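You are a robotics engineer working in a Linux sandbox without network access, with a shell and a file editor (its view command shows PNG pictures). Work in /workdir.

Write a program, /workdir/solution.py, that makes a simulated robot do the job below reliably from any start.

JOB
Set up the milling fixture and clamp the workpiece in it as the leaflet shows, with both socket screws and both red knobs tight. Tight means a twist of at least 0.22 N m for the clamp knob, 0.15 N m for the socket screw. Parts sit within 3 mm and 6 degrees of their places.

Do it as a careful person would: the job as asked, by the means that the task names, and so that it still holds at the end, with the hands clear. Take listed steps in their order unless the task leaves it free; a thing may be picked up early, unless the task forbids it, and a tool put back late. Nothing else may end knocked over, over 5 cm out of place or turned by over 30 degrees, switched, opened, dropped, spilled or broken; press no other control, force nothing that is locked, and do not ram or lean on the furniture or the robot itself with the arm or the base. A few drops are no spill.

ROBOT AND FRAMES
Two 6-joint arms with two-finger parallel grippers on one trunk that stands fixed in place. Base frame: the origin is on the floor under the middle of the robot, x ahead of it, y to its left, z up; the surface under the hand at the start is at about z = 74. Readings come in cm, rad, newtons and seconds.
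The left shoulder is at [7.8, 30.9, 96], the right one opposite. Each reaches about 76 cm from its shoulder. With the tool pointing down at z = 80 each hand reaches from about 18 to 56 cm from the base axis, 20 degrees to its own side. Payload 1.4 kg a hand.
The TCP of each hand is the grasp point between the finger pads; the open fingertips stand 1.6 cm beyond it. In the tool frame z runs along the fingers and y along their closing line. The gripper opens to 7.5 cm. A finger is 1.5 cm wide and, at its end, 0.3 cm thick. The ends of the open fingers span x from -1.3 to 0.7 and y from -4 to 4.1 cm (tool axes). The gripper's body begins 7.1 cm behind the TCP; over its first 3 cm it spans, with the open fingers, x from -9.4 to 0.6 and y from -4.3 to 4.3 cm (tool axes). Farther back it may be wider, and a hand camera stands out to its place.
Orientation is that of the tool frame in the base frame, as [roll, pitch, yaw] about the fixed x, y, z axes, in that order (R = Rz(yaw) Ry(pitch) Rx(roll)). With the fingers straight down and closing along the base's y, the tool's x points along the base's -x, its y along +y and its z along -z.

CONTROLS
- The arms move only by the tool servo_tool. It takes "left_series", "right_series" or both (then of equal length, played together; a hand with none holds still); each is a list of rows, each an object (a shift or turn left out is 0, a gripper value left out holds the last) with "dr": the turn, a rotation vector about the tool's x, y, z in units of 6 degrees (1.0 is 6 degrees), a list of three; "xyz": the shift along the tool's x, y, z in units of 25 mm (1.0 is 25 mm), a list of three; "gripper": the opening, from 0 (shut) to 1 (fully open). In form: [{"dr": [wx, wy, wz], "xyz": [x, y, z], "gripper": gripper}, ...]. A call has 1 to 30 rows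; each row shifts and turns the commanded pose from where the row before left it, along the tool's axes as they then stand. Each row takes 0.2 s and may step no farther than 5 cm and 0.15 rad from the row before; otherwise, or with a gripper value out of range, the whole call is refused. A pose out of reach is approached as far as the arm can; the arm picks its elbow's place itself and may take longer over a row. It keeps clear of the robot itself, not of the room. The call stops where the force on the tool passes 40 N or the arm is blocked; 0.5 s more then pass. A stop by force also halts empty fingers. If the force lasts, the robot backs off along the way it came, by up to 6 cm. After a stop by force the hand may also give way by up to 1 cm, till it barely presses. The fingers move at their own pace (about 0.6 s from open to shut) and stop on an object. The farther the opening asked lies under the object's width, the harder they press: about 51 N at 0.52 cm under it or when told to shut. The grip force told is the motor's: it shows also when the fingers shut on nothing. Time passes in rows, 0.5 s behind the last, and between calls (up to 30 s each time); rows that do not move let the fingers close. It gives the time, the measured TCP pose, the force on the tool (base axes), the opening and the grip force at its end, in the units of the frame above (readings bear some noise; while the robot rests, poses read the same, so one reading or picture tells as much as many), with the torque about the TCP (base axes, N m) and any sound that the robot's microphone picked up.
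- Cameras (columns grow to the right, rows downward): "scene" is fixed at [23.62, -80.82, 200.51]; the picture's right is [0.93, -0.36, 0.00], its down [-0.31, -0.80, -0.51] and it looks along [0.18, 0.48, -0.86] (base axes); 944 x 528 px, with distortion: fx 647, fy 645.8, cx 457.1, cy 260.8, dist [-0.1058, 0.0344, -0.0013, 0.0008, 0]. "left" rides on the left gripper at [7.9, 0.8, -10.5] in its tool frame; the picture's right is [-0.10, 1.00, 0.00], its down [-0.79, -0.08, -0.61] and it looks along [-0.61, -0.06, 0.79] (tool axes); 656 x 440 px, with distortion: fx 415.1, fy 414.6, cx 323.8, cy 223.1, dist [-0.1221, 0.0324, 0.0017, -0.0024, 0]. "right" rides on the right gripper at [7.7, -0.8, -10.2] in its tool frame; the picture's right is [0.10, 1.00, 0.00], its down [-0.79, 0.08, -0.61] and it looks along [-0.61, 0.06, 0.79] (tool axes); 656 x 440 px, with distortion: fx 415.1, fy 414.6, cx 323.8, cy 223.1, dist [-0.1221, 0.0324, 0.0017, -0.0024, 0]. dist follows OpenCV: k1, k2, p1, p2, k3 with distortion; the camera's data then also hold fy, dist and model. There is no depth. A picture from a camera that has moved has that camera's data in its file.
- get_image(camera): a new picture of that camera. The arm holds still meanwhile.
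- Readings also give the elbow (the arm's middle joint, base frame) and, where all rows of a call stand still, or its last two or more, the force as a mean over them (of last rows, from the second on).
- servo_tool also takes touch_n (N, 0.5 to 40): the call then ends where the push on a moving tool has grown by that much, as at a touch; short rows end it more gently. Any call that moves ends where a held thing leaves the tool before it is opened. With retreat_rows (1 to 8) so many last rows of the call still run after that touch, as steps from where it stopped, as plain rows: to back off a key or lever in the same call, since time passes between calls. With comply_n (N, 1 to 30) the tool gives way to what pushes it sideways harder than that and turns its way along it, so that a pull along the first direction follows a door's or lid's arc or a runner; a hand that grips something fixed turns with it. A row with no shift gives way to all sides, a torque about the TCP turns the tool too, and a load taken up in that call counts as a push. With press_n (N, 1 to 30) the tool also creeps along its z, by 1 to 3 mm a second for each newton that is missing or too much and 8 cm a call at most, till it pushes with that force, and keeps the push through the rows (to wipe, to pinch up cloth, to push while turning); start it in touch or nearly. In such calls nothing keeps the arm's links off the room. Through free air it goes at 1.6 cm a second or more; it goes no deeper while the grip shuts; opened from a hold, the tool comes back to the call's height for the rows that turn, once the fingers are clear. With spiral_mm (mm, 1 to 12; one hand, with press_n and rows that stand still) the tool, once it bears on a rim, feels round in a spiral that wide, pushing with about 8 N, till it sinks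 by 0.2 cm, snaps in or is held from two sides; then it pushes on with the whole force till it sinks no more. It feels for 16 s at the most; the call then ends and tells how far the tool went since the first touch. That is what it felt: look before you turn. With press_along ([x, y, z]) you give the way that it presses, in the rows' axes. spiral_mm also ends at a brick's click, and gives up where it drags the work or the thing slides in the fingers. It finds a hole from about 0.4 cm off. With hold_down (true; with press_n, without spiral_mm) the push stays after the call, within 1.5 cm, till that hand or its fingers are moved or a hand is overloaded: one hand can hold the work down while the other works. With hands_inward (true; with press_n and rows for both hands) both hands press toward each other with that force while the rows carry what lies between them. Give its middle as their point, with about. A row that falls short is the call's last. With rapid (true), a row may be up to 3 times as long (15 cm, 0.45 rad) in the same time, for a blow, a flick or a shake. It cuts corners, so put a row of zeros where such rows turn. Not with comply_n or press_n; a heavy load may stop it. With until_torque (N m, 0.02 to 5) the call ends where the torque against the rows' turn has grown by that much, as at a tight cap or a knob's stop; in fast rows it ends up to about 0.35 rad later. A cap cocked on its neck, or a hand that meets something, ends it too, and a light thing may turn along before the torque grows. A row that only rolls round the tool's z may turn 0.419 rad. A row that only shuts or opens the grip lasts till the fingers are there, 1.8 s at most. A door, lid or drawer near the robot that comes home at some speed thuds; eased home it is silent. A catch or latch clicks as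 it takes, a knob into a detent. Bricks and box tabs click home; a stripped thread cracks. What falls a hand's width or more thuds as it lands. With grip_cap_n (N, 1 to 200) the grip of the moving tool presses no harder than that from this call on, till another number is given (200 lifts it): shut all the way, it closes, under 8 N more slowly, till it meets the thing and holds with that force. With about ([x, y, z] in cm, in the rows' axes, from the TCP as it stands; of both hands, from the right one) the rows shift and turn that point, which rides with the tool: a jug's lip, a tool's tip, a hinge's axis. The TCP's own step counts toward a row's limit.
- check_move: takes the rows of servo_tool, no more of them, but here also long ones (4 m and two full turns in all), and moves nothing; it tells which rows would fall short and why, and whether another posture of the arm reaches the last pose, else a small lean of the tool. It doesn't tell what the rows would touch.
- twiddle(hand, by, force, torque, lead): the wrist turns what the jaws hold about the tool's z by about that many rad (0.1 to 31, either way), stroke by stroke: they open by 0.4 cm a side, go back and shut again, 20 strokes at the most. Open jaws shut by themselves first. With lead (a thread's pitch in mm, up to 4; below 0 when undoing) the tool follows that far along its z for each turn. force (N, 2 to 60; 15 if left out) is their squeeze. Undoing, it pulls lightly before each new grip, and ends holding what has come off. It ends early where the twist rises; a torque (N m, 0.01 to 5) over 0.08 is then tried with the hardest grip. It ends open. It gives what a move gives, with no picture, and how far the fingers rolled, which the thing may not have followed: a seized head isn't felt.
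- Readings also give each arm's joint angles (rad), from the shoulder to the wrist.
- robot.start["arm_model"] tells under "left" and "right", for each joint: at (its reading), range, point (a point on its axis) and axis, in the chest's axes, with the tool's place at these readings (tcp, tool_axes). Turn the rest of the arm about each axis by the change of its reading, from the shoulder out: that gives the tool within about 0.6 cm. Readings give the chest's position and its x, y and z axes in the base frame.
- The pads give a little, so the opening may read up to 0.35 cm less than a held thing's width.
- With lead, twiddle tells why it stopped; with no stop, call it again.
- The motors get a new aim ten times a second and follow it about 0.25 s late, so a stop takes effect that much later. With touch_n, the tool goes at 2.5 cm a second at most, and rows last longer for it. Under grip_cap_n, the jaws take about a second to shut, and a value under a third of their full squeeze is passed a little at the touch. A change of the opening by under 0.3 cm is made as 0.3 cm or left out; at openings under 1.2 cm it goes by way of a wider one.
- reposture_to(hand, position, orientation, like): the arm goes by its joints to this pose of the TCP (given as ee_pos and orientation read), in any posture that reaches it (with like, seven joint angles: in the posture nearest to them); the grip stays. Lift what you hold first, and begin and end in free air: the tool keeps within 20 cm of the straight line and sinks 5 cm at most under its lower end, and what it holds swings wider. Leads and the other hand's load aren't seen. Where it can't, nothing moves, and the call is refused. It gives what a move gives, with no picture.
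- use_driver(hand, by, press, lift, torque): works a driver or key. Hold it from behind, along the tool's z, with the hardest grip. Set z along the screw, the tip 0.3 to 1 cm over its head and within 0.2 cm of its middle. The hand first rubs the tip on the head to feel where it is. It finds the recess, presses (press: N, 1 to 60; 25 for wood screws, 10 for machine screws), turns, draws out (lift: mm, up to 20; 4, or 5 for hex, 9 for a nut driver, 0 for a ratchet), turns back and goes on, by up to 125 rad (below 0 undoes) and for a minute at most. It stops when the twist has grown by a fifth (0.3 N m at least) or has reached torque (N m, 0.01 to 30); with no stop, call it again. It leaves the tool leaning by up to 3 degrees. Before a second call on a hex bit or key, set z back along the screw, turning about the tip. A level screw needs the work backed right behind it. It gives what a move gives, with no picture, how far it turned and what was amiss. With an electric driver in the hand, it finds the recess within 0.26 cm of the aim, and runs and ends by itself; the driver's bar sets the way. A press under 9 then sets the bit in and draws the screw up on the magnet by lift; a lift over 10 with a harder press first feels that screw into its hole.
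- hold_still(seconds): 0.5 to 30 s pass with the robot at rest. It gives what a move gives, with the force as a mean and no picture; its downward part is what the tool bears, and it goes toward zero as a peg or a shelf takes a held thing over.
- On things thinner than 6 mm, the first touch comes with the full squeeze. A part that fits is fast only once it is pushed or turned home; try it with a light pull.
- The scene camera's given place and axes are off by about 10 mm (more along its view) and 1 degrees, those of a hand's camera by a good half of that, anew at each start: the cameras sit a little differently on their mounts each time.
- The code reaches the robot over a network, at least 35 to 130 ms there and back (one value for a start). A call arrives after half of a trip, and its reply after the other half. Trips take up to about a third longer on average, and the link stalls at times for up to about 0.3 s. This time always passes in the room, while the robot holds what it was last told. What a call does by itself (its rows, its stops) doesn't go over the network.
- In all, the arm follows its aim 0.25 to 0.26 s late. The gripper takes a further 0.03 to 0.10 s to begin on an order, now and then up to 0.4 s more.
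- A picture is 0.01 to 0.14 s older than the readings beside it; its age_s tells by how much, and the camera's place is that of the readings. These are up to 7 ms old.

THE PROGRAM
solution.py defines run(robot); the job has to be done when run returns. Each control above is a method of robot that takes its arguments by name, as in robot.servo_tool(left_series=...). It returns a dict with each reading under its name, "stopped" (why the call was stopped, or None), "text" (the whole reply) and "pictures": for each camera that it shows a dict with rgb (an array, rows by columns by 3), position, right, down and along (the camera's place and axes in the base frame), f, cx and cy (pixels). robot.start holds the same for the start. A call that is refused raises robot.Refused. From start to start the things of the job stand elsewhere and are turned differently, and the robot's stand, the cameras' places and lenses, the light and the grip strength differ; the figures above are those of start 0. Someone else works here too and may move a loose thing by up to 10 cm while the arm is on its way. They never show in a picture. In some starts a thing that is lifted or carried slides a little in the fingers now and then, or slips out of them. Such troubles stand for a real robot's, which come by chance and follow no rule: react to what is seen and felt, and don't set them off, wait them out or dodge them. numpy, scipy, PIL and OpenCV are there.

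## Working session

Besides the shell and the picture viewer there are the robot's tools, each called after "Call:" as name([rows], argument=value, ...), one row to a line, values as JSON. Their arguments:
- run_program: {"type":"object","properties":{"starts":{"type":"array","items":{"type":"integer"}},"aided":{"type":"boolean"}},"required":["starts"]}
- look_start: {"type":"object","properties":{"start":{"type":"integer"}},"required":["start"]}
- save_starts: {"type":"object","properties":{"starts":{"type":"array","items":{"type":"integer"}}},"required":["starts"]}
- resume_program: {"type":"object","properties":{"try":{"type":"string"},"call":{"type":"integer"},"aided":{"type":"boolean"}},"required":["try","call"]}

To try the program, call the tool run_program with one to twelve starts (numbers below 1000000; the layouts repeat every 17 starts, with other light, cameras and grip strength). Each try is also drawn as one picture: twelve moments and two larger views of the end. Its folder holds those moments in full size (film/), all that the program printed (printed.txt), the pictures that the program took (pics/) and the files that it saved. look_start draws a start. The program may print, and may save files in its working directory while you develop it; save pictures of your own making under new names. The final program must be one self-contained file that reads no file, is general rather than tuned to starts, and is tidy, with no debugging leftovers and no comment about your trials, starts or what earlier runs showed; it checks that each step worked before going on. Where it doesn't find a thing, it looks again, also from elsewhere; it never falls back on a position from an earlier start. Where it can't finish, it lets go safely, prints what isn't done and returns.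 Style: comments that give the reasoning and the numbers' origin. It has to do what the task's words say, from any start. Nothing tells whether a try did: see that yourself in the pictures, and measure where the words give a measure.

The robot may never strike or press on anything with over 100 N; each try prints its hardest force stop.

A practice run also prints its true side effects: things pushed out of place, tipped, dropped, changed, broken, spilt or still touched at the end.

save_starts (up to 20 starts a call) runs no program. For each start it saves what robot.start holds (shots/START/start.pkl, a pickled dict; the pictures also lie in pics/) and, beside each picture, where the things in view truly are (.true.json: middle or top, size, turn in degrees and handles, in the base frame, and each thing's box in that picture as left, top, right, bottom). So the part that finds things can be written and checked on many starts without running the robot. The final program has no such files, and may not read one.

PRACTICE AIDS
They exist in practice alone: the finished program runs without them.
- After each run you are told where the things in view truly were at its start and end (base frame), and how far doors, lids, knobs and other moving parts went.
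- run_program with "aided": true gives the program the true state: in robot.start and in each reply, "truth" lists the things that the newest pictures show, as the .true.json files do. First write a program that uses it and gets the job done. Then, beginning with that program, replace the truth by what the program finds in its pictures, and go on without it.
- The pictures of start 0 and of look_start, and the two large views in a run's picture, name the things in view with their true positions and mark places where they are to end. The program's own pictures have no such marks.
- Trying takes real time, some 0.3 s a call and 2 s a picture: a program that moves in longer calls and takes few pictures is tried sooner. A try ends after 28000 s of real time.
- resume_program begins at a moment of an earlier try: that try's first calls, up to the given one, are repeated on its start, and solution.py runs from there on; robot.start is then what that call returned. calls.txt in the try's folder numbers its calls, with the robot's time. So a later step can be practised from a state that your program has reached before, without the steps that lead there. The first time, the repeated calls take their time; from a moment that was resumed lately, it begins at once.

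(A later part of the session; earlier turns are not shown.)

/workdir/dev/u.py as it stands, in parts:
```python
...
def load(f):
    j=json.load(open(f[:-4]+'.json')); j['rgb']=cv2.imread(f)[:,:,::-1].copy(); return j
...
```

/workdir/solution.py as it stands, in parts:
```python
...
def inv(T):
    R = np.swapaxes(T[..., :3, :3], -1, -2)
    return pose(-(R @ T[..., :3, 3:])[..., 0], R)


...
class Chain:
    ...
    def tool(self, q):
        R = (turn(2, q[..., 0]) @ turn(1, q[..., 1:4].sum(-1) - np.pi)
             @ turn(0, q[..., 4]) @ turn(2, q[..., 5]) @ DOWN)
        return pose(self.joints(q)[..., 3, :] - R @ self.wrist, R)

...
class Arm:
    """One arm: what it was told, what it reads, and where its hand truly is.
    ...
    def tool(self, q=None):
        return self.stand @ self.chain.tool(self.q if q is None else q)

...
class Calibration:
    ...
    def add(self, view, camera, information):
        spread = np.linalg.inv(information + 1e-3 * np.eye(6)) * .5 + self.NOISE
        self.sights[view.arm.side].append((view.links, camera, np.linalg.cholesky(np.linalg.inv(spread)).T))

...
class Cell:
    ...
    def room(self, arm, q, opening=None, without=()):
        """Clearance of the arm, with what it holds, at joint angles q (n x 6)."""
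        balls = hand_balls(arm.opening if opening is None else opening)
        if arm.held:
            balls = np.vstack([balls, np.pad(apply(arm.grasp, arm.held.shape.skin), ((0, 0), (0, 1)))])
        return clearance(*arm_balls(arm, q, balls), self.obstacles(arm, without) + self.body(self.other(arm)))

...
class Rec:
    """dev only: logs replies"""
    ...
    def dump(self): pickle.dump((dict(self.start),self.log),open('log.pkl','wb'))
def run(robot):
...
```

Call:
run_program(starts=[1,2,3,4,5,6,7,8,9,10,11,12], aided=true)

```text
start 1: the program crashed; ended at 67 s after 34 calls; force stops 0; side effects: none; picture: runs/012_start1/film.png
truly, at the start (base frame, cm): rest button middle [48.1, 43.6, 75.2], turned 163.0 degrees; rest button middle [50.8, 52.1, 75.2], turned -52.0 degrees; shoulder pin middle [59.6, 23.9, 75.9], turned -45.0 degrees; shoulder pin middle [36.4, 21.4, 75.9], turned -6.0 degrees; heel post middle [53.1, 33.4, 76.1], turned -62.0 degrees; heel post middle [32.5, 18.8, 76.1], turned 40.0 degrees; tooling ball middle [59.8, 10.3, 76.1], turned -5.0 degrees; aluminum workpiece middle [68.4, 36.7, 74.9], turned -128.0 degrees; strap clamp middle [35.1, 0.0, 74.6], turned -11.0 degrees; thick washer middle [47.4, -29.9, 74.4], turned -118.0 degrees; strap clamp middle [41.4, -13.0, 74.6], turned 136.0 degrees; thick washer middle [47.0, -36.1, 74.4], turned -166.0 degrees; setting block middle [39.5, 9.6, 74.8], turned -101.0 degrees; clamp knob middle [31.3, -29.1, 75.2], turned -1.0 degrees; clamp knob middle [36.8, -23.2, 75.2], turned 19.0 degrees; socket screw middle [68.0, -35.8, 74.5], turned -28.0 degrees
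truly, at the end (base frame, cm): rest button middle [48.1, 43.6, 75.2], turned 163.0 degrees; shoulder pin middle [59.6, 23.9, 75.9], turned -45.0 degrees; shoulder pin middle [36.4, 21.4, 75.9], turned -6.0 degrees; heel post middle [53.1, 33.4, 76.1], turned -62.0 degrees; heel post middle [32.5, 18.8, 76.1], turned 40.0 degrees; tooling ball middle [59.8, 10.3, 76.1], turned -5.0 degrees; aluminum workpiece middle [68.4, 36.7, 74.9], turned -128.0 degrees; strap clamp middle [35.1, 0.0, 74.6], turned -11.0 degrees; thick washer middle [47.4, -29.9, 74.4], turned -118.0 degrees; strap clamp middle [41.4, -13.0, 74.6], turned 136.0 degrees; thick washer middle [47.0, -36.1, 74.4], turned -166.0 degrees; setting block middle [39.5, 9.6, 74.8], turned -101.0 degrees; clamp knob middle [31.3, -29.1, 75.2], turned -1.0 degrees; clamp knob middle [36.8, -23.2, 75.2], turned 19.0 degrees; socket screw middle [68.0, -35.8, 74.5], turned -28.0 degrees; socket screw middle [64.2, -24.1, 74.5], turned 47.0 degrees
Traceback (most recent call last):
  File "solution.py", line 992, in run
    views=c.get_bearings()
  File "solution.py", line 963, in get_bearings
    self.calibrate(arm)
    ~~~~~~~~~~~~~~^^^^^
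  File "solution.py", line 945, in calibrate
    for view in self.tour(arm, stops):
                ~~~~~~~~~^^^^^^^^^^^^
  File "solution.py", line 903, in tour
    self.go(arm, stops.pop(int(np.argmin([abs(q - arm.goal).max() for q in stops]))))
    ~~~~~~~^^^^^^^^^^^^^^^^^^^^^^^^^^^^^^^^^^^^^^^^^^^^^^^^^^^^^^^^^^^^^^^^^^^^^^^^^^
  File "solution.py", line 877, in go
    self.travel(arm, goal, without)
    ~~~~~~~~~~~^^^^^^^^^^^^^^^^^^^^
  File "solution.py", line 860, in travel
    raise Trouble("no free way for the arm")
<run_path>.Trouble: no free way for the arm

start 2: the program crashed; ended at 57 s after 34 calls; force stops 0; side effects: none; picture: runs/012_start2/film.png
truly, at the start (base frame, cm): rest button middle [44.9, 10.5, 75.2], turned 15.0 degrees; rest button middle [49.3, 12.3, 75.2], turned 18.0 degrees; shoulder pin middle [27.0, -6.5, 75.9], turned 65.0 degrees; shoulder pin middle [52.5, 3.0, 75.9], turned 97.0 degrees; heel post middle [58.2, 0.6, 76.1], turned 33.0 degrees; heel post middle [44.4, 5.2, 76.1], turned -66.0 degrees; tooling ball middle [42.6, 20.0, 76.1], turned -49.0 degrees; aluminum workpiece middle [55.3, 25.3, 74.9], turned -112.0 degrees; strap clamp middle [29.7, -23.7, 74.6], turned -20.0 degrees; thick washer middle [48.3, -65.5, 74.4], turned 173.0 degrees; strap clamp middle [27.1, -46.3, 74.6], turned -66.0 degrees; thick washer middle [34.8, -48.2, 74.4], turned 97.0 degrees; setting block middle [55.4, -7.1, 74.8], turned 59.0 degrees; clamp knob middle [48.2, -58.8, 75.2], turned -27.0 degrees; clamp knob middle [66.3, -30.7, 75.2], turned -147.0 degrees; socket screw middle [54.9, -19.2, 74.5], turned -41.0 degrees
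truly, at the end (base frame, cm): rest button middle [44.9, 10.5, 75.2], turned 15.0 degrees; rest button middle [49.3, 12.3, 75.2], turned 18.0 degrees; shoulder pin middle [27.0, -6.5, 75.9], turned 65.0 degrees; shoulder pin middle [52.5, 3.0, 75.9], turned 97.0 degrees; heel post middle [58.2, 0.6, 76.1], turned 33.0 degrees; heel post middle [44.4, 5.2, 76.1], turned -66.0 degrees; tooling ball middle [42.6, 20.0, 76.1], turned -49.0 degrees; aluminum workpiece middle [55.3, 25.3, 74.9], turned -112.0 degrees; strap clamp middle [29.7, -23.7, 74.6], turned -20.0 degrees; thick washer middle [48.3, -65.5, 74.4], turned 173.0 degrees; strap clamp middle [27.1, -46.3, 74.6], turned -66.0 degrees; thick washer middle [34.8, -48.2, 74.4], turned 97.0 degrees; setting block middle [55.4, -7.1, 74.8], turned 59.0 degrees; clamp knob middle [48.2, -58.8, 75.2], turned -27.0 degrees; clamp knob middle [66.3, -30.7, 75.2], turned -147.0 degrees; socket screw middle [54.9, -19.2, 74.5], turned -41.0 degrees
Traceback (most recent call last):
  File "solution.py", line 992, in run
    views=c.get_bearings()
  File "solution.py", line 963, in get_bearings
    self.calibrate(arm)
    ~~~~~~~~~~~~~~^^^^^
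  File "solution.py", line 945, in calibrate
    for view in self.tour(arm, stops):
                ~~~~~~~~~^^^^^^^^^^^^
  File "solution.py", line 903, in tour
    self.go(arm, stops.pop(int(np.argmin([abs(q - arm.goal).max() for q in stops]))))
    ~~~~~~~^^^^^^^^^^^^^^^^^^^^^^^^^^^^^^^^^^^^^^^^^^^^^^^^^^^^^^^^^^^^^^^^^^^^^^^^^^
  File "solution.py", line 877, in go
    self.travel(arm, goal, without)
    ~~~~~~~~~~~^^^^^^^^^^^^^^^^^^^^
  File "solution.py", line 860, in travel
    raise Trouble("no free way for the arm")
<run_path>.Trouble: no free way for the arm

start 3: the program ran to its end; ended at 168 s after 94 calls; force stops 0; side effects: none; picture: runs/012_start3/film.png
truly, at the start (base frame, cm): rest button middle [56.8, 4.3, 75.8], turned -13.0 degrees; rest button middle [35.6, 21.2, 75.2], turned 28.0 degrees; shoulder pin middle [38.3, 7.0, 75.9], turned -81.0 degrees; shoulder pin middle [36.4, 2.6, 75.9], turned 80.0 degrees; heel post middle [60.3, 21.4, 76.1], turned -115.0 degrees; heel post middle [67.1, -11.4, 76.1], turned 176.0 degrees; tooling ball middle [52.9, 23.8, 76.1], turned 130.0 degrees; aluminum workpiece middle [73.6, 2.2, 74.9], turned 88.0 degrees; strap clamp middle [55.0, -38.4, 74.6], turned 92.0 degrees; thick washer middle [41.1, -25.9, 74.4], turned 74.0 degrees; strap clamp middle [69.8, -25.0, 74.6], turned 150.0 degrees; thick washer middle [37.5, -52.1, 74.4], turned -111.0 degrees; setting block middle [43.5, -49.5, 74.8], turned -93.0 degrees; clamp knob middle [37.6, -40.8, 75.2], turned 124.0 degrees; clamp knob middle [50.2, -52.7, 75.2], turned 35.0 degrees; socket screw middle [56.8, -30.0, 74.5], turned 126.0 degrees
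truly, at the end (base frame, cm): rest button middle [56.8, 4.3, 75.8], turned -13.0 degrees; rest button middle [35.6, 21.2, 75.2], turned 28.0 degrees; heel post middle [60.3, 21.4, 76.1], turned -115.0 degrees; heel post middle [67.1, -11.4, 76.1], turned 176.0 degrees; aluminum workpiece middle [73.6, 2.2, 74.9], turned 88.0 degrees; strap clamp middle [55.0, -38.4, 74.6], turned 92.0 degrees; strap clamp middle [69.8, -25.0, 74.6], turned 150.0 degrees; thick washer middle [37.5, -52.1, 74.4], turned -111.0 degrees; setting block middle [43.5, -49.5, 74.8], turned -93.0 degrees; clamp knob middle [37.6, -40.8, 75.2], turned 124.0 degrees; clamp knob middle [50.2, -52.7, 75.2], turned 35.0 degrees; socket screw middle [56.8, -30.0, 74.5], turned 126.0 degrees; yellow hex key middle [66.3, -42.8, 79.5], turned -23.0 degrees; key block middle [68.2, -38.2, 75.5], turned -113.0 degrees
28 [12, 12] rms 2.2882575379079433 t 167.7 4.805484903
[52.38 -7.92 75.37] [-0.2  -4.41 -0.17  1.53  0.42 -0.35 -2.02 -0.06  2.61 -0.    1.49  0.59  1.81  2.72  0.   -0.49  0.5   1.64  0.2   0.64 -1.04  1.36  0.51  0.15  1.05 -0.04 -0.05  0.   -0.24  2.22  3.46  0.98 -0.
  1.3  -1.9  -1.55 -0.12  0.33 -0.57]

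start 4: the program crashed; ended at 66 s after 34 calls; force stops 0; side effects: none; picture: runs/012_start4/film.png
truly, at the start (base frame, cm): rest button middle [61.3, 13.2, 75.2], turned 100.0 degrees; shoulder pin middle [33.3, 5.3, 75.9], turned 175.0 degrees; shoulder pin middle [52.3, 21.8, 75.9], turned -83.0 degrees; heel post middle [29.3, 5.6, 76.1], turned 91.0 degrees; heel post middle [24.0, 4.1, 76.1], turned -130.0 degrees; tooling ball middle [26.4, 0.5, 76.1], turned 107.0 degrees; aluminum workpiece middle [51.4, 12.2, 74.9], turned -47.0 degrees; strap clamp middle [26.7, -8.2, 74.6], turned -78.0 degrees; thick washer middle [58.9, -23.0, 74.4], turned -52.0 degrees; strap clamp middle [37.0, -62.4, 74.6], turned 28.0 degrees; thick washer middle [42.5, -39.0, 74.4], turned 105.0 degrees; setting block middle [44.0, -29.3, 74.8], turned 10.0 degrees; clamp knob middle [30.2, -47.4, 75.2], turned 160.0 degrees; clamp knob middle [27.7, -23.8, 75.2], turned 19.0 degrees; socket screw middle [46.0, -53.1, 74.5], turned -29.0 degrees; socket screw middle [32.9, -28.4, 74.5], turned -140.0 degrees
truly, at the end (base frame, cm): rest button middle [61.3, 13.2, 75.2], turned 100.0 degrees; rest button middle [24.0, 21.3, 75.2], turned 17.0 degrees; shoulder pin middle [33.3, 5.3, 75.9], turned 175.0 degrees; shoulder pin middle [52.3, 21.8, 75.9], turned -83.0 degrees; heel post middle [29.3, 5.6, 76.1], turned 91.0 degrees; heel post middle [24.0, 4.1, 76.1], turned -130.0 degrees; tooling ball middle [26.4, 0.5, 76.1], turned 107.0 degrees; aluminum workpiece middle [51.4, 12.2, 74.9], turned -47.0 degrees; strap clamp middle [26.7, -8.2, 74.6], turned -78.0 degrees; thick washer middle [58.9, -23.0, 74.4], turned -52.0 degrees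; strap clamp middle [37.0, -62.4, 74.6], turned 28.0 degrees; thick washer middle [42.5, -39.0, 74.4], turned 105.0 degrees; setting block middle [44.0, -29.3, 74.8], turned 10.0 degrees; clamp knob middle [27.7, -23.8, 75.2], turned 19.0 degrees; socket screw middle [32.9, -28.4, 74.5], turned -140.0 degrees; plug block middle [35.0, 20.0, 75.0], turned -90.0 degrees
Traceback (most recent call last):
  File "solution.py", line 992, in run
    views=c.get_bearings()
  File "solution.py", line 963, in get_bearings
    self.calibrate(arm)
    ~~~~~~~~~~~~~~^^^^^
  File "solution.py", line 945, in calibrate
    for view in self.tour(arm, stops):
                ~~~~~~~~~^^^^^^^^^^^^
  File "solution.py", line 903, in tour
    self.go(arm, stops.pop(int(np.argmin([abs(q - arm.goal).max() for q in stops]))))
    ~~~~~~~^^^^^^^^^^^^^^^^^^^^^^^^^^^^^^^^^^^^^^^^^^^^^^^^^^^^^^^^^^^^^^^^^^^^^^^^^^
  File "solution.py", line 877, in go
    self.travel(arm, goal, without)
    ~~~~~~~~~~~^^^^^^^^^^^^^^^^^^^^
  File "solution.py", line 860, in travel
    raise Trouble("no free way for the arm")
<run_path>.Trouble: no free way for the arm

start 5: the program crashed; ended at 82 s after 42 calls; force stops 0; side effects: none; picture: runs/012_start5/film.png
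truly, at the start (base frame, cm): rest button middle [31.7, 6.7, 75.2], turned 179.0 degrees; rest button middle [31.4, -19.8, 75.2], turned 24.0 degrees; shoulder pin middle [30.1, 2.6, 75.9], turned -107.0 degrees; shoulder pin middle [39.3, 36.7, 75.9], turned -80.0 degrees; heel post middle [46.4, 13.0, 76.1], turned 105.0 degrees; heel post middle [33.3, 11.6, 76.1], turned 69.0 degrees; tooling ball middle [58.9, -3.9, 76.1], turned 54.0 degrees; aluminum workpiece middle [54.6, 17.2, 74.9], turned -116.0 degrees; strap clamp middle [61.5, -31.5, 74.6], turned -46.0 degrees; thick washer middle [33.8, -48.8, 74.4], turned -158.0 degrees; strap clamp middle [39.6, -26.6, 74.6], turned -83.0 degrees; thick washer middle [28.3, -30.7, 74.4], turned 7.0 degrees; setting block middle [29.4, -41.1, 74.8], turned 98.0 degrees; clamp knob middle [41.9, -48.2, 75.2], turned 105.0 degrees; clamp knob middle [39.5, -35.5, 75.2], turned 40.0 degrees; socket screw middle [29.2, -11.1, 74.5], turned 175.0 degrees
truly, at the end (base frame, cm): rest button middle [31.7, 6.7, 75.2], turned 179.0 degrees; rest button middle [31.4, -19.8, 75.2], turned 24.0 degrees; shoulder pin middle [30.1, 2.6, 75.9], turned -107.0 degrees; shoulder pin middle [39.3, 36.7, 75.9], turned -80.0 degrees; heel post middle [46.4, 13.0, 76.1], turned 105.0 degrees; heel post middle [33.3, 11.6, 76.1], turned 69.0 degrees; tooling ball middle [58.9, -3.9, 76.1], turned 54.0 degrees; aluminum workpiece middle [54.6, 17.2, 74.9], turned -116.0 degrees; strap clamp middle [61.5, -31.5, 74.6], turned -46.0 degrees; thick washer middle [33.8, -48.8, 74.4], turned -158.0 degrees; strap clamp middle [39.6, -26.6, 74.6], turned -83.0 degrees; thick washer middle [28.3, -30.7, 74.4], turned 7.0 degrees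; setting block middle [29.4, -41.1, 74.8], turned 98.0 degrees; clamp knob middle [41.9, -48.2, 75.2], turned 105.0 degrees; clamp knob middle [39.5, -35.5, 75.2], turned 40.0 degrees; socket screw middle [29.2, -11.1, 74.5], turned 175.0 degrees
Traceback (most recent call last):
  File "solution.py", line 992, in run
    views=c.get_bearings()
  File "solution.py", line 963, in get_bearings
    self.calibrate(arm)
    ~~~~~~~~~~~~~~^^^^^
  File "solution.py", line 945, in calibrate
    for view in self.tour(arm, stops):
                ~~~~~~~~~^^^^^^^^^^^^
  File "solution.py", line 903, in tour
    self.go(arm, stops.pop(int(np.argmin([abs(q - arm.goal).max() for q in stops]))))
    ~~~~~~~^^^^^^^^^^^^^^^^^^^^^^^^^^^^^^^^^^^^^^^^^^^^^^^^^^^^^^^^^^^^^^^^^^^^^^^^^^
  File "solution.py", line 877, in go
    self.travel(arm, goal, without)
    ~~~~~~~~~~~^^^^^^^^^^^^^^^^^^^^
  File "solution.py", line 860, in travel
    raise Trouble("no free way for the arm")
<run_path>.Trouble: no free way for the arm

start 6: the program ran to its end; ended at 159 s after 89 calls; force stops 0; side effects: none; picture: runs/012_start6/film.png
truly, at the start (base frame, cm): rest button middle [52.3, 26.7, 75.2], turned -98.0 degrees; rest button middle [34.6, 35.2, 75.2], turned -111.0 degrees; shoulder pin middle [58.7, 26.7, 75.9], turned 33.0 degrees; shoulder pin middle [40.2, -0.6, 75.9], turned -42.0 degrees; heel post middle [63.6, 5.0, 74.8], turned 85.0 degrees; heel post middle [57.4, 36.3, 76.1], turned 25.0 degrees; tooling ball middle [36.7, 29.4, 76.1], turned 116.0 degrees; aluminum workpiece middle [67.6, 14.1, 74.9], turned 172.0 degrees; strap clamp middle [40.7, -44.0, 74.6], turned -12.0 degrees; thick washer middle [42.5, -23.3, 74.4], turned 142.0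 degrees; strap clamp middle [34.6, -10.9, 74.6], turned 76.0 degrees; thick washer middle [49.5, -46.2, 74.4], turned -63.0 degrees; setting block middle [72.4, -33.7, 74.8], turned 35.0 degrees; clamp knob middle [42.1, -10.7, 75.2], turned -9.0 degrees; clamp knob middle [39.1, -30.9, 75.2], turned 108.0 degrees; socket screw middle [49.9, -23.9, 74.5], turned -88.0 degrees
truly, at the end (base frame, cm): rest button middle [52.3, 26.7, 75.2], turned -98.0 degrees; rest button middle [34.6, 35.2, 75.2], turned -111.0 degrees; shoulder pin middle [58.7, 26.7, 75.9], turned 33.0 degrees; shoulder pin middle [40.2, -0.6, 75.9], turned -42.0 degrees; heel post middle [63.6, 5.0, 74.8], turned 85.0 degrees; heel post middle [57.4, 36.3, 76.1], turned 25.0 degrees; tooling ball middle [36.7, 29.4, 76.1], turned 116.0 degrees; aluminum workpiece middle [67.6, 14.1, 74.9], turned 172.0 degrees; strap clamp middle [40.7, -44.0, 74.6], turned -12.0 degrees; thick washer middle [42.5, -23.3, 74.4], turned 142.0 degrees; strap clamp middle [34.6, -10.9, 74.6], turned 76.0 degrees; thick washer middle [49.5, -46.2, 74.4], turned -63.0 degrees; setting block middle [72.4, -33.7, 74.8], turned 35.0 degrees; clamp knob middle [42.1, -10.7, 75.2], turned -9.0 degrees; clamp knob middle [39.1, -30.9, 75.2], turned 108.0 degrees; socket screw middle [49.9, -23.9, 74.5], turned -88.0 degrees
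26 [12, 12] rms 1.7886908898443954 t 158.7 4.755308605
[51.83 -6.38 75.68] [-2.07 -4.46  0.12 -1.51  0.11  0.16  0.52  1.38 -0.76 -0.    1.94  0.82  2.21 -0.51  0.   -0.24  0.7  -1.7   0.73 -0.37  1.2  -0.86 -0.21  0.02 -1.78  0.02  0.67 -0.    3.68  0.86  2.88  1.16 -0.
 -0.62 -0.24 -1.61 -0.5  -0.45 -0.18]

start 7: the program crashed; ended at 146 s after 77 calls; force stops 0; side effects: none; picture: runs/012_start7/film.png
truly, at the start (base frame, cm): rest button middle [51.4, 29.3, 75.2], turned 86.0 degrees; rest button middle [59.6, 22.4, 75.2], turned 135.0 degrees; shoulder pin middle [33.3, 5.7, 75.9], turned -114.0 degrees; shoulder pin middle [32.1, 30.7, 75.9], turned -14.0 degrees; heel post middle [50.5, 24.7, 76.1], turned -106.0 degrees; heel post middle [38.0, 6.3, 76.1], turned -26.0 degrees; tooling ball middle [30.6, 22.5, 76.1], turned 44.0 degrees; aluminum workpiece middle [63.8, 13.6, 74.9], turned 54.0 degrees; strap clamp middle [34.8, -23.9, 74.6], turned 159.0 degrees; thick washer middle [45.2, -32.1, 74.4], turned -47.0 degrees; strap clamp middle [33.1, -32.7, 74.6], turned 0.0 degrees; thick washer middle [50.0, -53.5, 74.4], turned -105.0 degrees; setting block middle [36.5, -8.7, 74.8], turned 105.0 degrees; clamp knob middle [37.9, -42.2, 75.2], turned -172.0 degrees; clamp knob middle [39.1, -56.1, 75.2], turned 78.0 degrees; socket screw middle [47.9, -39.1, 74.5], turned 121.0 degrees
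truly, at the end (base frame, cm): rest button middle [51.4, 29.3, 75.2], turned 86.0 degrees; rest button middle [59.6, 22.4, 75.2], turned 135.0 degrees; shoulder pin middle [33.3, 5.7, 75.9], turned -114.0 degrees; shoulder pin middle [32.1, 30.7, 75.9], turned -14.0 degrees; heel post middle [50.5, 24.7, 76.1], turned -106.0 degrees; heel post middle [38.0, 6.3, 76.1], turned -26.0 degrees; tooling ball middle [30.6, 22.5, 76.1], turned 44.0 degrees; aluminum workpiece middle [63.8, 13.6, 74.9], turned 54.0 degrees; strap clamp middle [34.8, -23.9, 74.6], turned 159.0 degrees; thick washer middle [50.0, -53.5, 74.4], turned -105.0 degrees; setting block middle [36.5, -8.7, 74.8], turned 105.0 degrees; clamp knob middle [37.9, -42.2, 75.2], turned -172.0 degrees; clamp knob middle [39.1, -56.1, 75.2], turned 78.0 degrees; socket screw middle [66.3, -27.6, 74.5], turned -43.0 degrees; plug block middle [40.0, 20.0, 75.0], turned -90.0 degrees; yellow hex key middle [56.3, -43.5, 79.5], turned 5.0 degrees
Traceback (most recent call last):
  File "solution.py", line 992, in run
    views=c.get_bearings()
  File "solution.py", line 963, in get_bearings
    self.calibrate(arm)
    ~~~~~~~~~~~~~~^^^^^
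  File "solution.py", line 945, in calibrate
    for view in self.tour(arm, stops):
                ~~~~~~~~~^^^^^^^^^^^^
  File "solution.py", line 903, in tour
    self.go(arm, stops.pop(int(np.argmin([abs(q - arm.goal).max() for q in stops]))))
    ~~~~~~~^^^^^^^^^^^^^^^^^^^^^^^^^^^^^^^^^^^^^^^^^^^^^^^^^^^^^^^^^^^^^^^^^^^^^^^^^^
  File "solution.py", line 877, in go
    self.travel(arm, goal, without)
    ~~~~~~~~~~~^^^^^^^^^^^^^^^^^^^^
  File "solution.py", line 860, in travel
    raise Trouble("no free way for the arm")
<run_path>.Trouble: no free way for the arm

start 8: the program crashed; ended at 82 s after 44 calls; force stops 0; side effects: none; picture: runs/012_start8/film.png
truly, at the start (base frame, cm): rest button middle [65.7, 5.4, 75.2], turned -114.0 degrees; rest button middle [66.8, 0.9, 75.2], turned 175.0 degrees; shoulder pin middle [32.9, -8.3, 75.9], turned 162.0 degrees; shoulder pin middle [30.7, 6.9, 75.9], turned -138.0 degrees; heel post middle [43.4, 1.4, 76.1], turned 155.0 degrees; heel post middle [57.8, 25.3, 76.1], turned 129.0 degrees; tooling ball middle [37.3, -6.4, 76.1], turned -35.0 degrees; aluminum workpiece middle [53.5, 16.4, 74.9], turned -64.0 degrees; strap clamp middle [35.5, -43.3, 74.6], turned 48.0 degrees; thick washer middle [55.5, -65.4, 74.4], turned -26.0 degrees; strap clamp middle [65.6, -28.4, 74.6], turned -110.0 degrees; thick washer middle [33.7, -35.4, 74.4], turned -56.0 degrees; setting block middle [47.0, -37.1, 74.8], turned 58.0 degrees; clamp knob middle [39.1, -31.3, 75.2], turned 174.0 degrees; clamp knob middle [37.5, -63.5, 75.2], turned 82.0 degrees; socket screw middle [30.4, -30.8, 74.5], turned -149.0 degrees
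truly, at the end (base frame, cm): rest button middle [65.7, 5.4, 75.2], turned -114.0 degrees; rest button middle [66.8, 0.9, 75.2], turned 175.0 degrees; shoulder pin middle [32.9, -8.3, 75.9], turned 162.0 degrees; shoulder pin middle [30.7, 6.9, 75.9], turned -138.0 degrees; heel post middle [43.4, 1.4, 76.1], turned 155.0 degrees; heel post middle [57.8, 25.3, 76.1], turned 129.0 degrees; tooling ball middle [37.3, -6.4, 76.1], turned -35.0 degrees; aluminum workpiece middle [53.5, 16.4, 74.9], turned -64.0 degrees; strap clamp middle [35.5, -43.3, 74.6], turned 48.0 degrees; thick washer middle [55.5, -65.4, 74.4], turned -26.0 degrees; strap clamp middle [65.6, -28.4, 74.6], turned -110.0 degrees; thick washer middle [33.7, -35.4, 74.4], turned -56.0 degrees; setting block middle [47.0, -37.1, 74.8], turned 58.0 degrees; clamp knob middle [39.1, -31.3, 75.2], turned 174.0 degrees; clamp knob middle [37.5, -63.5, 75.2], turned 82.0 degrees; socket screw middle [30.4, -30.8, 74.5], turned -149.0 degrees
Traceback (most recent call last):
  File "solution.py", line 992, in run
    views=c.get_bearings()
  File "solution.py", line 963, in get_bearings
    self.calibrate(arm)
    ~~~~~~~~~~~~~~^^^^^
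  File "solution.py", line 945, in calibrate
    for view in self.tour(arm, stops):
                ~~~~~~~~~^^^^^^^^^^^^
  File "solution.py", line 903, in tour
    self.go(arm, stops.pop(int(np.argmin([abs(q - arm.goal).max() for q in stops]))))
    ~~~~~~~^^^^^^^^^^^^^^^^^^^^^^^^^^^^^^^^^^^^^^^^^^^^^^^^^^^^^^^^^^^^^^^^^^^^^^^^^^
  File "solution.py", line 877, in go
    self.travel(arm, goal, without)
    ~~~~~~~~~~~^^^^^^^^^^^^^^^^^^^^
  File "solution.py", line 860, in travel
    raise Trouble("no free way for the arm")
<run_path>.Trouble: no free way for the arm

start 9: the program ran to its end; ended at 170 s after 95 calls; force stops 0; side effects: none; picture: runs/012_start9/film.png
truly, at the start (base frame, cm): rest button middle [44.1, 15.7, 75.2], turned -60.0 degrees; rest button middle [36.7, 0.1, 75.2], turned -71.0 degrees; shoulder pin middle [55.7, 22.1, 75.9], turned 135.0 degrees; shoulder pin middle [61.6, 10.7, 75.9], turned -131.0 degrees; heel post middle [36.9, 24.0, 76.1], turned 145.0 degrees; heel post middle [35.3, 30.4, 76.1], turned 138.0 degrees; tooling ball middle [35.8, 34.4, 76.1], turned -30.0 degrees; aluminum workpiece middle [66.5, 20.6, 74.9], turned 119.0 degrees; strap clamp middle [42.7, -20.5, 74.6], turned 158.0 degrees; thick washer middle [68.7, -11.8, 74.4], turned -102.0 degrees; strap clamp middle [38.2, 6.6, 74.6], turned -154.0 degrees; setting block middle [51.8, -20.1, 74.8], turned 166.0 degrees; clamp knob middle [36.4, -50.3, 75.2], turned 159.0 degrees; clamp knob middle [42.4, -11.6, 75.2], turned 87.0 degrees; socket screw middle [55.6, -53.5, 74.5], turned -103.0 degrees; socket screw middle [65.1, -3.8, 74.5], turned -49.0 degrees
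truly, at the end (base frame, cm): rest button middle [44.1, 15.7, 75.2], turned -60.0 degrees; rest button middle [36.7, 0.1, 75.2], turned -71.0 degrees; shoulder pin middle [55.7, 22.1, 75.9], turned 135.0 degrees; shoulder pin middle [61.6, 10.7, 75.9], turned -131.0 degrees; heel post middle [36.9, 24.0, 76.1], turned 145.0 degrees; heel post middle [35.3, 30.4, 76.1], turned 138.0 degrees; tooling ball middle [35.8, 34.4, 76.1], turned -30.0 degrees; aluminum workpiece middle [66.5, 20.6, 74.9], turned 119.0 degrees; strap clamp middle [42.7, -20.5, 74.6], turned 158.0 degrees; thick washer middle [68.7, -11.8, 74.4], turned -102.0 degrees; strap clamp middle [38.2, 6.6, 74.6], turned -154.0 degrees; thick washer middle [49.3, -32.6, 74.4], turned -120.0 degrees; setting block middle [51.8, -20.1, 74.8], turned 166.0 degrees; clamp knob middle [36.4, -50.3, 75.2], turned 159.0 degrees; clamp knob middle [42.4, -11.6, 75.2], turned 87.0 degrees; socket screw middle [55.6, -53.5, 74.5], turned -103.0 degrees
28 [12, 12] rms 2.160541216521112 t 170.2 4.959095842
[50.53  1.94 75.01] [-1.6  -7.   -0.12  0.76  0.37  0.35 -0.63  0.62 -1.55 -0.    0.86  0.51  0.91  2.39 -0.   -0.81  0.12 -0.86  0.23  0.26  0.93  0.93  0.06  1.29  1.23  0.63  0.77 -0.   -0.39  1.    1.72  1.43  0.
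  0.8   0.4  -0.89 -0.27 -0.34 -0.84]

start 10: the program crashed; ended at 133 s after 75 calls; force stops 0; side effects: none; picture: runs/012_start10/film.png
truly, at the start (base frame, cm): rest button middle [38.0, 21.3, 75.9], turned 88.0 degrees; rest button middle [59.8, -3.3, 75.2], turned 57.0 degrees; shoulder pin middle [29.5, 30.7, 75.9], turned -140.0 degrees; heel post middle [62.4, 13.1, 76.1], turned 163.0 degrees; tooling ball middle [32.6, -2.6, 76.1], turned 100.0 degrees; aluminum workpiece middle [63.7, 27.1, 74.9], turned 124.0 degrees; strap clamp middle [38.1, -33.1, 74.6], turned -174.0 degrees; thick washer middle [33.3, -24.2, 74.4], turned 122.0 degrees; strap clamp middle [31.1, -12.6, 74.6], turned -105.0 degrees; thick washer middle [42.2, -26.2, 74.4], turned -21.0 degrees; setting block middle [38.6, -47.3, 74.8], turned 154.0 degrees; clamp knob middle [44.6, -56.7, 75.2], turned -172.0 degrees; clamp knob middle [60.6, -20.5, 75.2], turned 158.0 degrees; socket screw middle [35.9, -12.0, 74.5], turned 165.0 degrees; socket screw middle [63.9, -10.8, 74.5], turned 47.0 degrees; plug block middle [42.8, 23.8, 75.0], turned -84.0 degrees
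truly, at the end (base frame, cm): rest button middle [38.0, 21.3, 75.9], turned 88.0 degrees; rest button middle [59.8, -3.3, 75.2], turned 57.0 degrees; shoulder pin middle [37.5, 38.8, 75.9], turned -43.0 degrees; shoulder pin middle [29.5, 30.7, 75.9], turned -140.0 degrees; heel post middle [40.1, 43.8, 76.1], turned -101.0 degrees; heel post middle [62.4, 13.1, 76.1], turned 163.0 degrees; tooling ball middle [32.6, -2.6, 76.1], turned 100.0 degrees; aluminum workpiece middle [63.7, 27.1, 74.9], turned 124.0 degrees; strap clamp middle [38.1, -33.1, 74.6], turned -174.0 degrees; thick washer middle [33.3, -24.2, 74.4], turned 122.0 degrees; strap clamp middle [31.1, -12.6, 74.6], turned -105.0 degrees; thick washer middle [42.2, -26.2, 74.4], turned -21.0 degrees; setting block middle [38.6, -47.3, 74.8], turned 154.0 degrees; clamp knob middle [44.6, -56.7, 75.2], turned -172.0 degrees; clamp knob middle [60.6, -20.5, 75.2], turned 158.0 degrees; socket screw middle [35.9, -12.0, 74.5], turned 165.0 degrees
Traceback (most recent call last):
  File "solution.py", line 992, in run
    views=c.get_bearings()
  File "solution.py", line 963, in get_bearings
    self.calibrate(arm)
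    ~~~~~~~~~~~~~~^^^^^
  File "solution.py", line 945, in calibrate
    for view in self.tour(arm, stops):
                ~~~~~~~~~^^^^^^^^^^^^
  File "solution.py", line 903, in tour
    self.go(arm, stops.pop(int(np.argmin([abs(q - arm.goal).max() for q in stops]))))
    ~~~~~~~^^^^^^^^^^^^^^^^^^^^^^^^^^^^^^^^^^^^^^^^^^^^^^^^^^^^^^^^^^^^^^^^^^^^^^^^^^
  File "solution.py", line 877, in go
    self.travel(arm, goal, without)
    ~~~~~~~~~~~^^^^^^^^^^^^^^^^^^^^
  File "solution.py", line 860, in travel
    raise Trouble("no free way for the arm")
<run_path>.Trouble: no free way for the arm

start 11: the program crashed; ended at 85 s after 50 calls; force stops 0; side effects: none; picture: runs/012_start11/film.png
truly, at the start (base frame, cm): rest button middle [52.2, 49.7, 75.2], turned -152.0 degrees; rest button middle [29.8, 37.1, 75.2], turned 149.0 degrees; shoulder pin middle [46.2, 27.9, 76.7], turned -120.0 degrees; shoulder pin middle [47.9, 54.4, 75.9], turned 139.0 degrees; heel post middle [32.7, 7.2, 76.1], turned -118.0 degrees; heel post middle [55.7, 41.0, 76.1], turned -139.0 degrees; tooling ball middle [34.1, 11.7, 76.1], turned 87.0 degrees; aluminum workpiece middle [54.9, 31.5, 74.9], turned 93.0 degrees; strap clamp middle [37.4, -42.7, 74.6], turned -67.0 degrees; thick washer middle [36.5, -29.4, 74.4], turned 83.0 degrees; strap clamp middle [33.0, -2.1, 74.6], turned 0.0 degrees; thick washer middle [33.2, -33.9, 74.4], turned -126.0 degrees; setting block middle [61.5, 10.5, 74.8], turned 37.0 degrees; clamp knob middle [41.3, -14.5, 75.2], turned -65.0 degrees; clamp knob middle [47.8, -35.3, 75.2], turned 16.0 degrees; socket screw middle [64.8, -13.9, 74.5], turned -86.0 degrees
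truly, at the end (base frame, cm): rest button middle [52.2, 49.7, 75.2], turned -152.0 degrees; rest button middle [29.8, 37.1, 75.2], turned 149.0 degrees; shoulder pin middle [46.2, 27.9, 76.7], turned -120.0 degrees; shoulder pin middle [47.9, 54.4, 75.9], turned 139.0 degrees; heel post middle [32.7, 7.2, 76.1], turned -118.0 degrees; heel post middle [55.7, 41.0, 76.1], turned -139.0 degrees; tooling ball middle [34.1, 11.7, 76.1], turned 87.0 degrees; aluminum workpiece middle [54.9, 31.5, 74.9], turned 93.0 degrees; strap clamp middle [37.4, -42.7, 74.6], turned -67.0 degrees; thick washer middle [36.5, -29.4, 74.4], turned 83.0 degrees; strap clamp middle [33.0, -2.1, 74.6], turned 0.0 degrees; thick washer middle [33.2, -33.9, 74.4], turned -126.0 degrees; setting block middle [61.5, 10.5, 74.8], turned 37.0 degrees; clamp knob middle [41.3, -14.5, 75.2], turned -65.0 degrees; clamp knob middle [47.8, -35.3, 75.2], turned 16.0 degrees; socket screw middle [64.8, -13.9, 74.5], turned -86.0 degrees
Traceback (most recent call last):
  File "solution.py", line 992, in run
    views=c.get_bearings()
  File "solution.py", line 963, in get_bearings
    self.calibrate(arm)
    ~~~~~~~~~~~~~~^^^^^
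  File "solution.py", line 945, in calibrate
    for view in self.tour(arm, stops):
                ~~~~~~~~~^^^^^^^^^^^^
  File "solution.py", line 903, in tour
    self.go(arm, stops.pop(int(np.argmin([abs(q - arm.goal).max() for q in stops]))))
    ~~~~~~~^^^^^^^^^^^^^^^^^^^^^^^^^^^^^^^^^^^^^^^^^^^^^^^^^^^^^^^^^^^^^^^^^^^^^^^^^^
  File "solution.py", line 877, in go
    self.travel(arm, goal, without)
    ~~~~~~~~~~~^^^^^^^^^^^^^^^^^^^^
  File "solution.py", line 860, in travel
    raise Trouble("no free way for the arm")
<run_path>.Trouble: no free way for the arm

start 12: the program ran to its end; ended at 176 s after 94 calls; force stops 0; side effects: none; picture: runs/012_start12/film.png
truly, at the start (base frame, cm): rest button middle [37.7, 4.6, 75.2], turned 160.0 degrees; rest button middle [52.5, 7.6, 74.8], turned -33.0 degrees; shoulder pin middle [35.8, 8.0, 75.9], turned -180.0 degrees; shoulder pin middle [43.1, -10.4, 75.9], turned -14.0 degrees; heel post middle [52.9, 11.4, 76.1], turned 94.0 degrees; heel post middle [37.4, 24.8, 76.1], turned 36.0 degrees; tooling ball middle [62.9, 17.5, 76.1], turned -143.0 degrees; aluminum workpiece middle [78.4, 12.0, 74.9], turned 80.0 degrees; strap clamp middle [39.9, -42.3, 74.6], turned 20.0 degrees; thick washer middle [48.3, -53.7, 74.4], turned 51.0 degrees; strap clamp middle [55.3, -54.5, 74.6], turned 79.0 degrees; thick washer middle [37.3, -6.3, 74.4], turned -15.0 degrees; setting block middle [46.7, -31.7, 74.8], turned -35.0 degrees; clamp knob middle [48.0, -38.7, 75.2], turned 44.0 degrees; clamp knob middle [68.0, -23.5, 75.2], turned 145.0 degrees; socket screw middle [56.2, -28.6, 74.5], turned 83.0 degrees
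truly, at the end (base frame, cm): rest button middle [37.7, 4.6, 75.2], turned 160.0 degrees; rest button middle [52.5, 7.6, 74.8], turned -33.0 degrees; shoulder pin middle [35.8, 8.0, 75.9], turned -180.0 degrees; shoulder pin middle [43.1, -10.4, 75.9], turned -14.0 degrees; heel post middle [52.9, 11.4, 76.1], turned 94.0 degrees; tooling ball middle [62.9, 17.5, 76.1], turned -143.0 degrees; aluminum workpiece middle [78.4, 12.0, 74.9], turned 80.0 degrees; strap clamp middle [39.9, -42.3, 74.6], turned 20.0 degrees; thick washer middle [48.3, -53.7, 74.4], turned 51.0 degrees; strap clamp middle [55.3, -54.5, 74.6], turned 79.0 degrees; thick washer middle [37.3, -6.3, 74.4], turned -15.0 degrees; setting block middle [46.7, -31.7, 74.8], turned -35.0 degrees; clamp knob middle [48.0, -38.7, 75.2], turned 44.0 degrees; clamp knob middle [68.0, -23.5, 75.2], turned 145.0 degrees; socket screw middle [56.2, -28.6, 74.5], turned 83.0 degrees; socket screw middle [70.5, -49.9, 74.5], turned -53.0 degrees
26 [12, 12] rms 1.7817315821762494 t 175.8 4.830807297
[52.5  -7.87 75.57] [-0.2  -3.85 -0.14  0.86  0.07 -0.15 -2.    1.3   1.38  0.    1.82  0.09  1.1   2.79 -0.    0.82  0.06 -0.97  0.03  0.32 -0.16  0.98  0.19  0.45  0.57  0.83 -1.14 -0.    0.29  1.58  2.74  1.09 -0.
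  0.4  -0.58 -0.71 -0.43 -0.7   0.18]
```

```bash
cd /workdir
cat > dev/replay.py <<'E'
import sys; sys.path.insert(0,'/workdir/dev')
import pickle, glob, cv2, numpy as np, runpy, os, types
class End(BaseException): pass
class Replay:
    class Refused(Exception): pass
    def __init__(self,d,strict=True):
        self.d=d; self.start,self.log=pickle.load(open(d+'/log.pkl','rb')); self.i=0; self.strict=strict; self.file=None
        self.files=[f for f in sorted(glob.glob(d+'/pics/*.png'),key=lambda f:int(os.path.basename(f).split('_')[0])) if not os.path.basename(f).startswith('000_')]; self.k=0
    def __getattr__(self,name):
        if name.startswith('__'): raise AttributeError(name)
        def call(**k):
            if self.i>=len(self.log): raise End()
            n,kk,y=self.log[self.i]; self.i+=1
            if n!=name: raise End(f'diverged at call {self.i}: {name} vs {n}')
            if isinstance(y,str): raise self.Refused(y)
            y=dict(y)
            if name=='get_image':
                self.file=self.files[self.k]; self.k+=1
                y['pictures']={c:dict(p,rgb=cv2.imread(self.file)[:,:,::-1].copy()) for c,p in y['pictures'].items()}
            return y
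        return call
def module(path):
    m=types.ModuleType('prog'); sys.modules['prog']=m; exec(compile(open(path).read(),path,'exec'),m.__dict__); return m
E
cat > dev/getviews.py <<'E'
from replay import *
import traceback
for d in sys.argv[1:]:
    m=module(d+'/solution.py'); r=Replay(d); V=[]
    m.Rec.dump=lambda s:None
    old=m.Arm.look
    def look(self):
        v=old(self); V.append(dict(side=self.side,links=v.links,opening=v.opening,file=r.file)); return v
    m.Arm.look=look
    try: m.run(r)
    except End as e: print('end',e)
    except m.Trouble as e:
        tb=e.__traceback__
        while tb.tb_next: tb=tb.tb_next
        L=tb.tb_frame.f_locals; c,arm=L['self'],L['arm']
        q=np.linspace(arm.goal,L['goal'],9); print(d,e,c.room(arm,q),(np.linalg.inv(arm.stand)@arm.tool(q))[:,0,3])
    truth={}
    for n,k,y in r.log:
        for t in (y.get('truth') or []) if not isinstance(y,str) else []: truth[t['name'],tuple(np.round(t['centre'],0))]=t
    pickle.dump((V,list(truth.values())),open(d+'/views.pkl','wb')); print(d,len(V),len(truth))
E
python3 dev/getviews.py runs/011_start0 runs/012_start* 2>&1 | grep -v '^\[\| \[12' | grep runs/
python3 - <<'E'
import pickle
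V,T=pickle.load(open('/workdir/runs/011_start0/views.pkl','rb'))
seen=set()
for t in T:
    if t['name'] not in seen: print(t); seen.add(t['name'])
E
```

```text
runs/011_start0 40 16
runs/012_start1 no free way for the arm [3.   3.   3.   3.   3.   2.78 2.53 2.35 2.26] [35.78 35.02 34.19 33.28 32.29 31.21 30.05 28.8  27.46]
runs/012_start1 14 16
runs/012_start10 no free way for the arm [3. 3. 3. 3. 3. 3. 3. 3. 3.] [36.67 35.6  34.54 33.49 32.47 31.48 30.51 29.57 28.66]
runs/012_start10 33 19
runs/012_start11 no free way for the arm [2.1  2.32 2.74 3.   3.   3.   3.   3.   3.  ] [29.32 29.87 30.52 31.34 32.35 33.57 35.01 36.65 38.43]
runs/012_start11 22 20
runs/012_start12 43 16
runs/012_start2 no free way for the arm [3.   3.   3.   3.   3.   3.   3.   3.   2.25] [50.66 49.81 47.78 44.72 40.87 36.44 31.7  26.89 22.23]
runs/012_start2 14 16
runs/012_start3 43 17
runs/012_start4 no free way for the arm [3.   3.   3.   3.   3.   3.   3.   3.   2.67] [32.44 31.04 29.67 28.34 27.07 25.86 24.73 23.69 22.73]
runs/012_start4 14 17
runs/012_start5 no free way for the arm [3.   2.93 2.57 2.6  2.84 2.97 2.85 2.87 3.  ] [45.64 42.17 38.49 34.87 31.53 28.64 26.31 24.56 23.35]
runs/012_start5 18 16
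runs/012_start6 41 16
runs/012_start7 no free way for the arm [3. 3. 3. 3. 3. 3. 3. 3. 3.] [35.09 34.95 34.75 34.5  34.19 33.83 33.42 32.96 32.47]
runs/012_start7 34 16
runs/012_start8 no free way for the arm [2.32 2.64 2.47 2.41 2.43 2.5  2.61 2.72 2.84] [26.94 26.4  25.99 25.73 25.62 25.66 25.84 26.16 26.58]
runs/012_start8 19 19
runs/012_start9 43 21
{'name': 'rest button', 'centre': [56.0, 19.0, 75.2], 'size': [1.6, 1.6, 2.4], 'yaw': -86.0, 'tilt': 0, 'foot_top_z': [74.0, 76.4]}
{'name': 'shoulder pin', 'centre': [61.1, 23.4, 75.9], 'size': [1.6, 1.6, 3.9], 'yaw': 106.0, 'tilt': 0, 'foot_top_z': [74.0, 77.9]}
{'name': 'heel post', 'centre': [32.3, 36.0, 76.1], 'size': [1.6, 1.6, 4.2], 'yaw': 127.0, 'tilt': 0, 'foot_top_z': [74.0, 78.2]}
{'name': 'tooling ball', 'centre': [62.5, 30.4, 76.1], 'size': [1.6, 1.6, 4.2], 'yaw': -54.0, 'tilt': 0, 'foot_top_z': [74.0, 78.2]}
{'name': 'aluminum workpiece', 'centre': [62.9, 9.9, 74.9], 'size': [11.2, 5.6, 1.8], 'yaw': -131.0, 'tilt': 0, 'foot_top_z': [74.0, 75.8]}
{'name': 'strap clamp', 'centre': [31.6, -9.9, 74.6], 'size': [7.6, 2.4, 1.2], 'yaw': 115.0, 'tilt': 0, 'foot_top_z': [74.0, 75.2]}
{'name': 'thick washer', 'centre': [56.5, -53.5, 74.4], 'size': [2.2, 2.2, 0.8], 'yaw': 152.0, 'tilt': 0, 'foot_top_z': [74.0, 74.8]}
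{'name': 'setting block', 'centre': [46.4, -30.0, 74.8], 'size': [6.0, 2.4, 1.6], 'yaw': 67.0, 'tilt': 0, 'foot_top_z': [74.0, 75.6]}
{'name': 'clamp knob', 'centre': [36.5, -22.0, 75.2], 'size': [3.6, 3.6, 2.4], 'yaw': 49.0, 'tilt': 0, 'foot_top_z': [74.0, 76.4]}
{'name': 'socket screw', 'centre': [37.9, -29.4, 74.5], 'size': [1.3, 1.3, 3.0], 'yaw': -153.0, 'tilt': 81, 'foot_top_z': [73.5, 75.5]}
```

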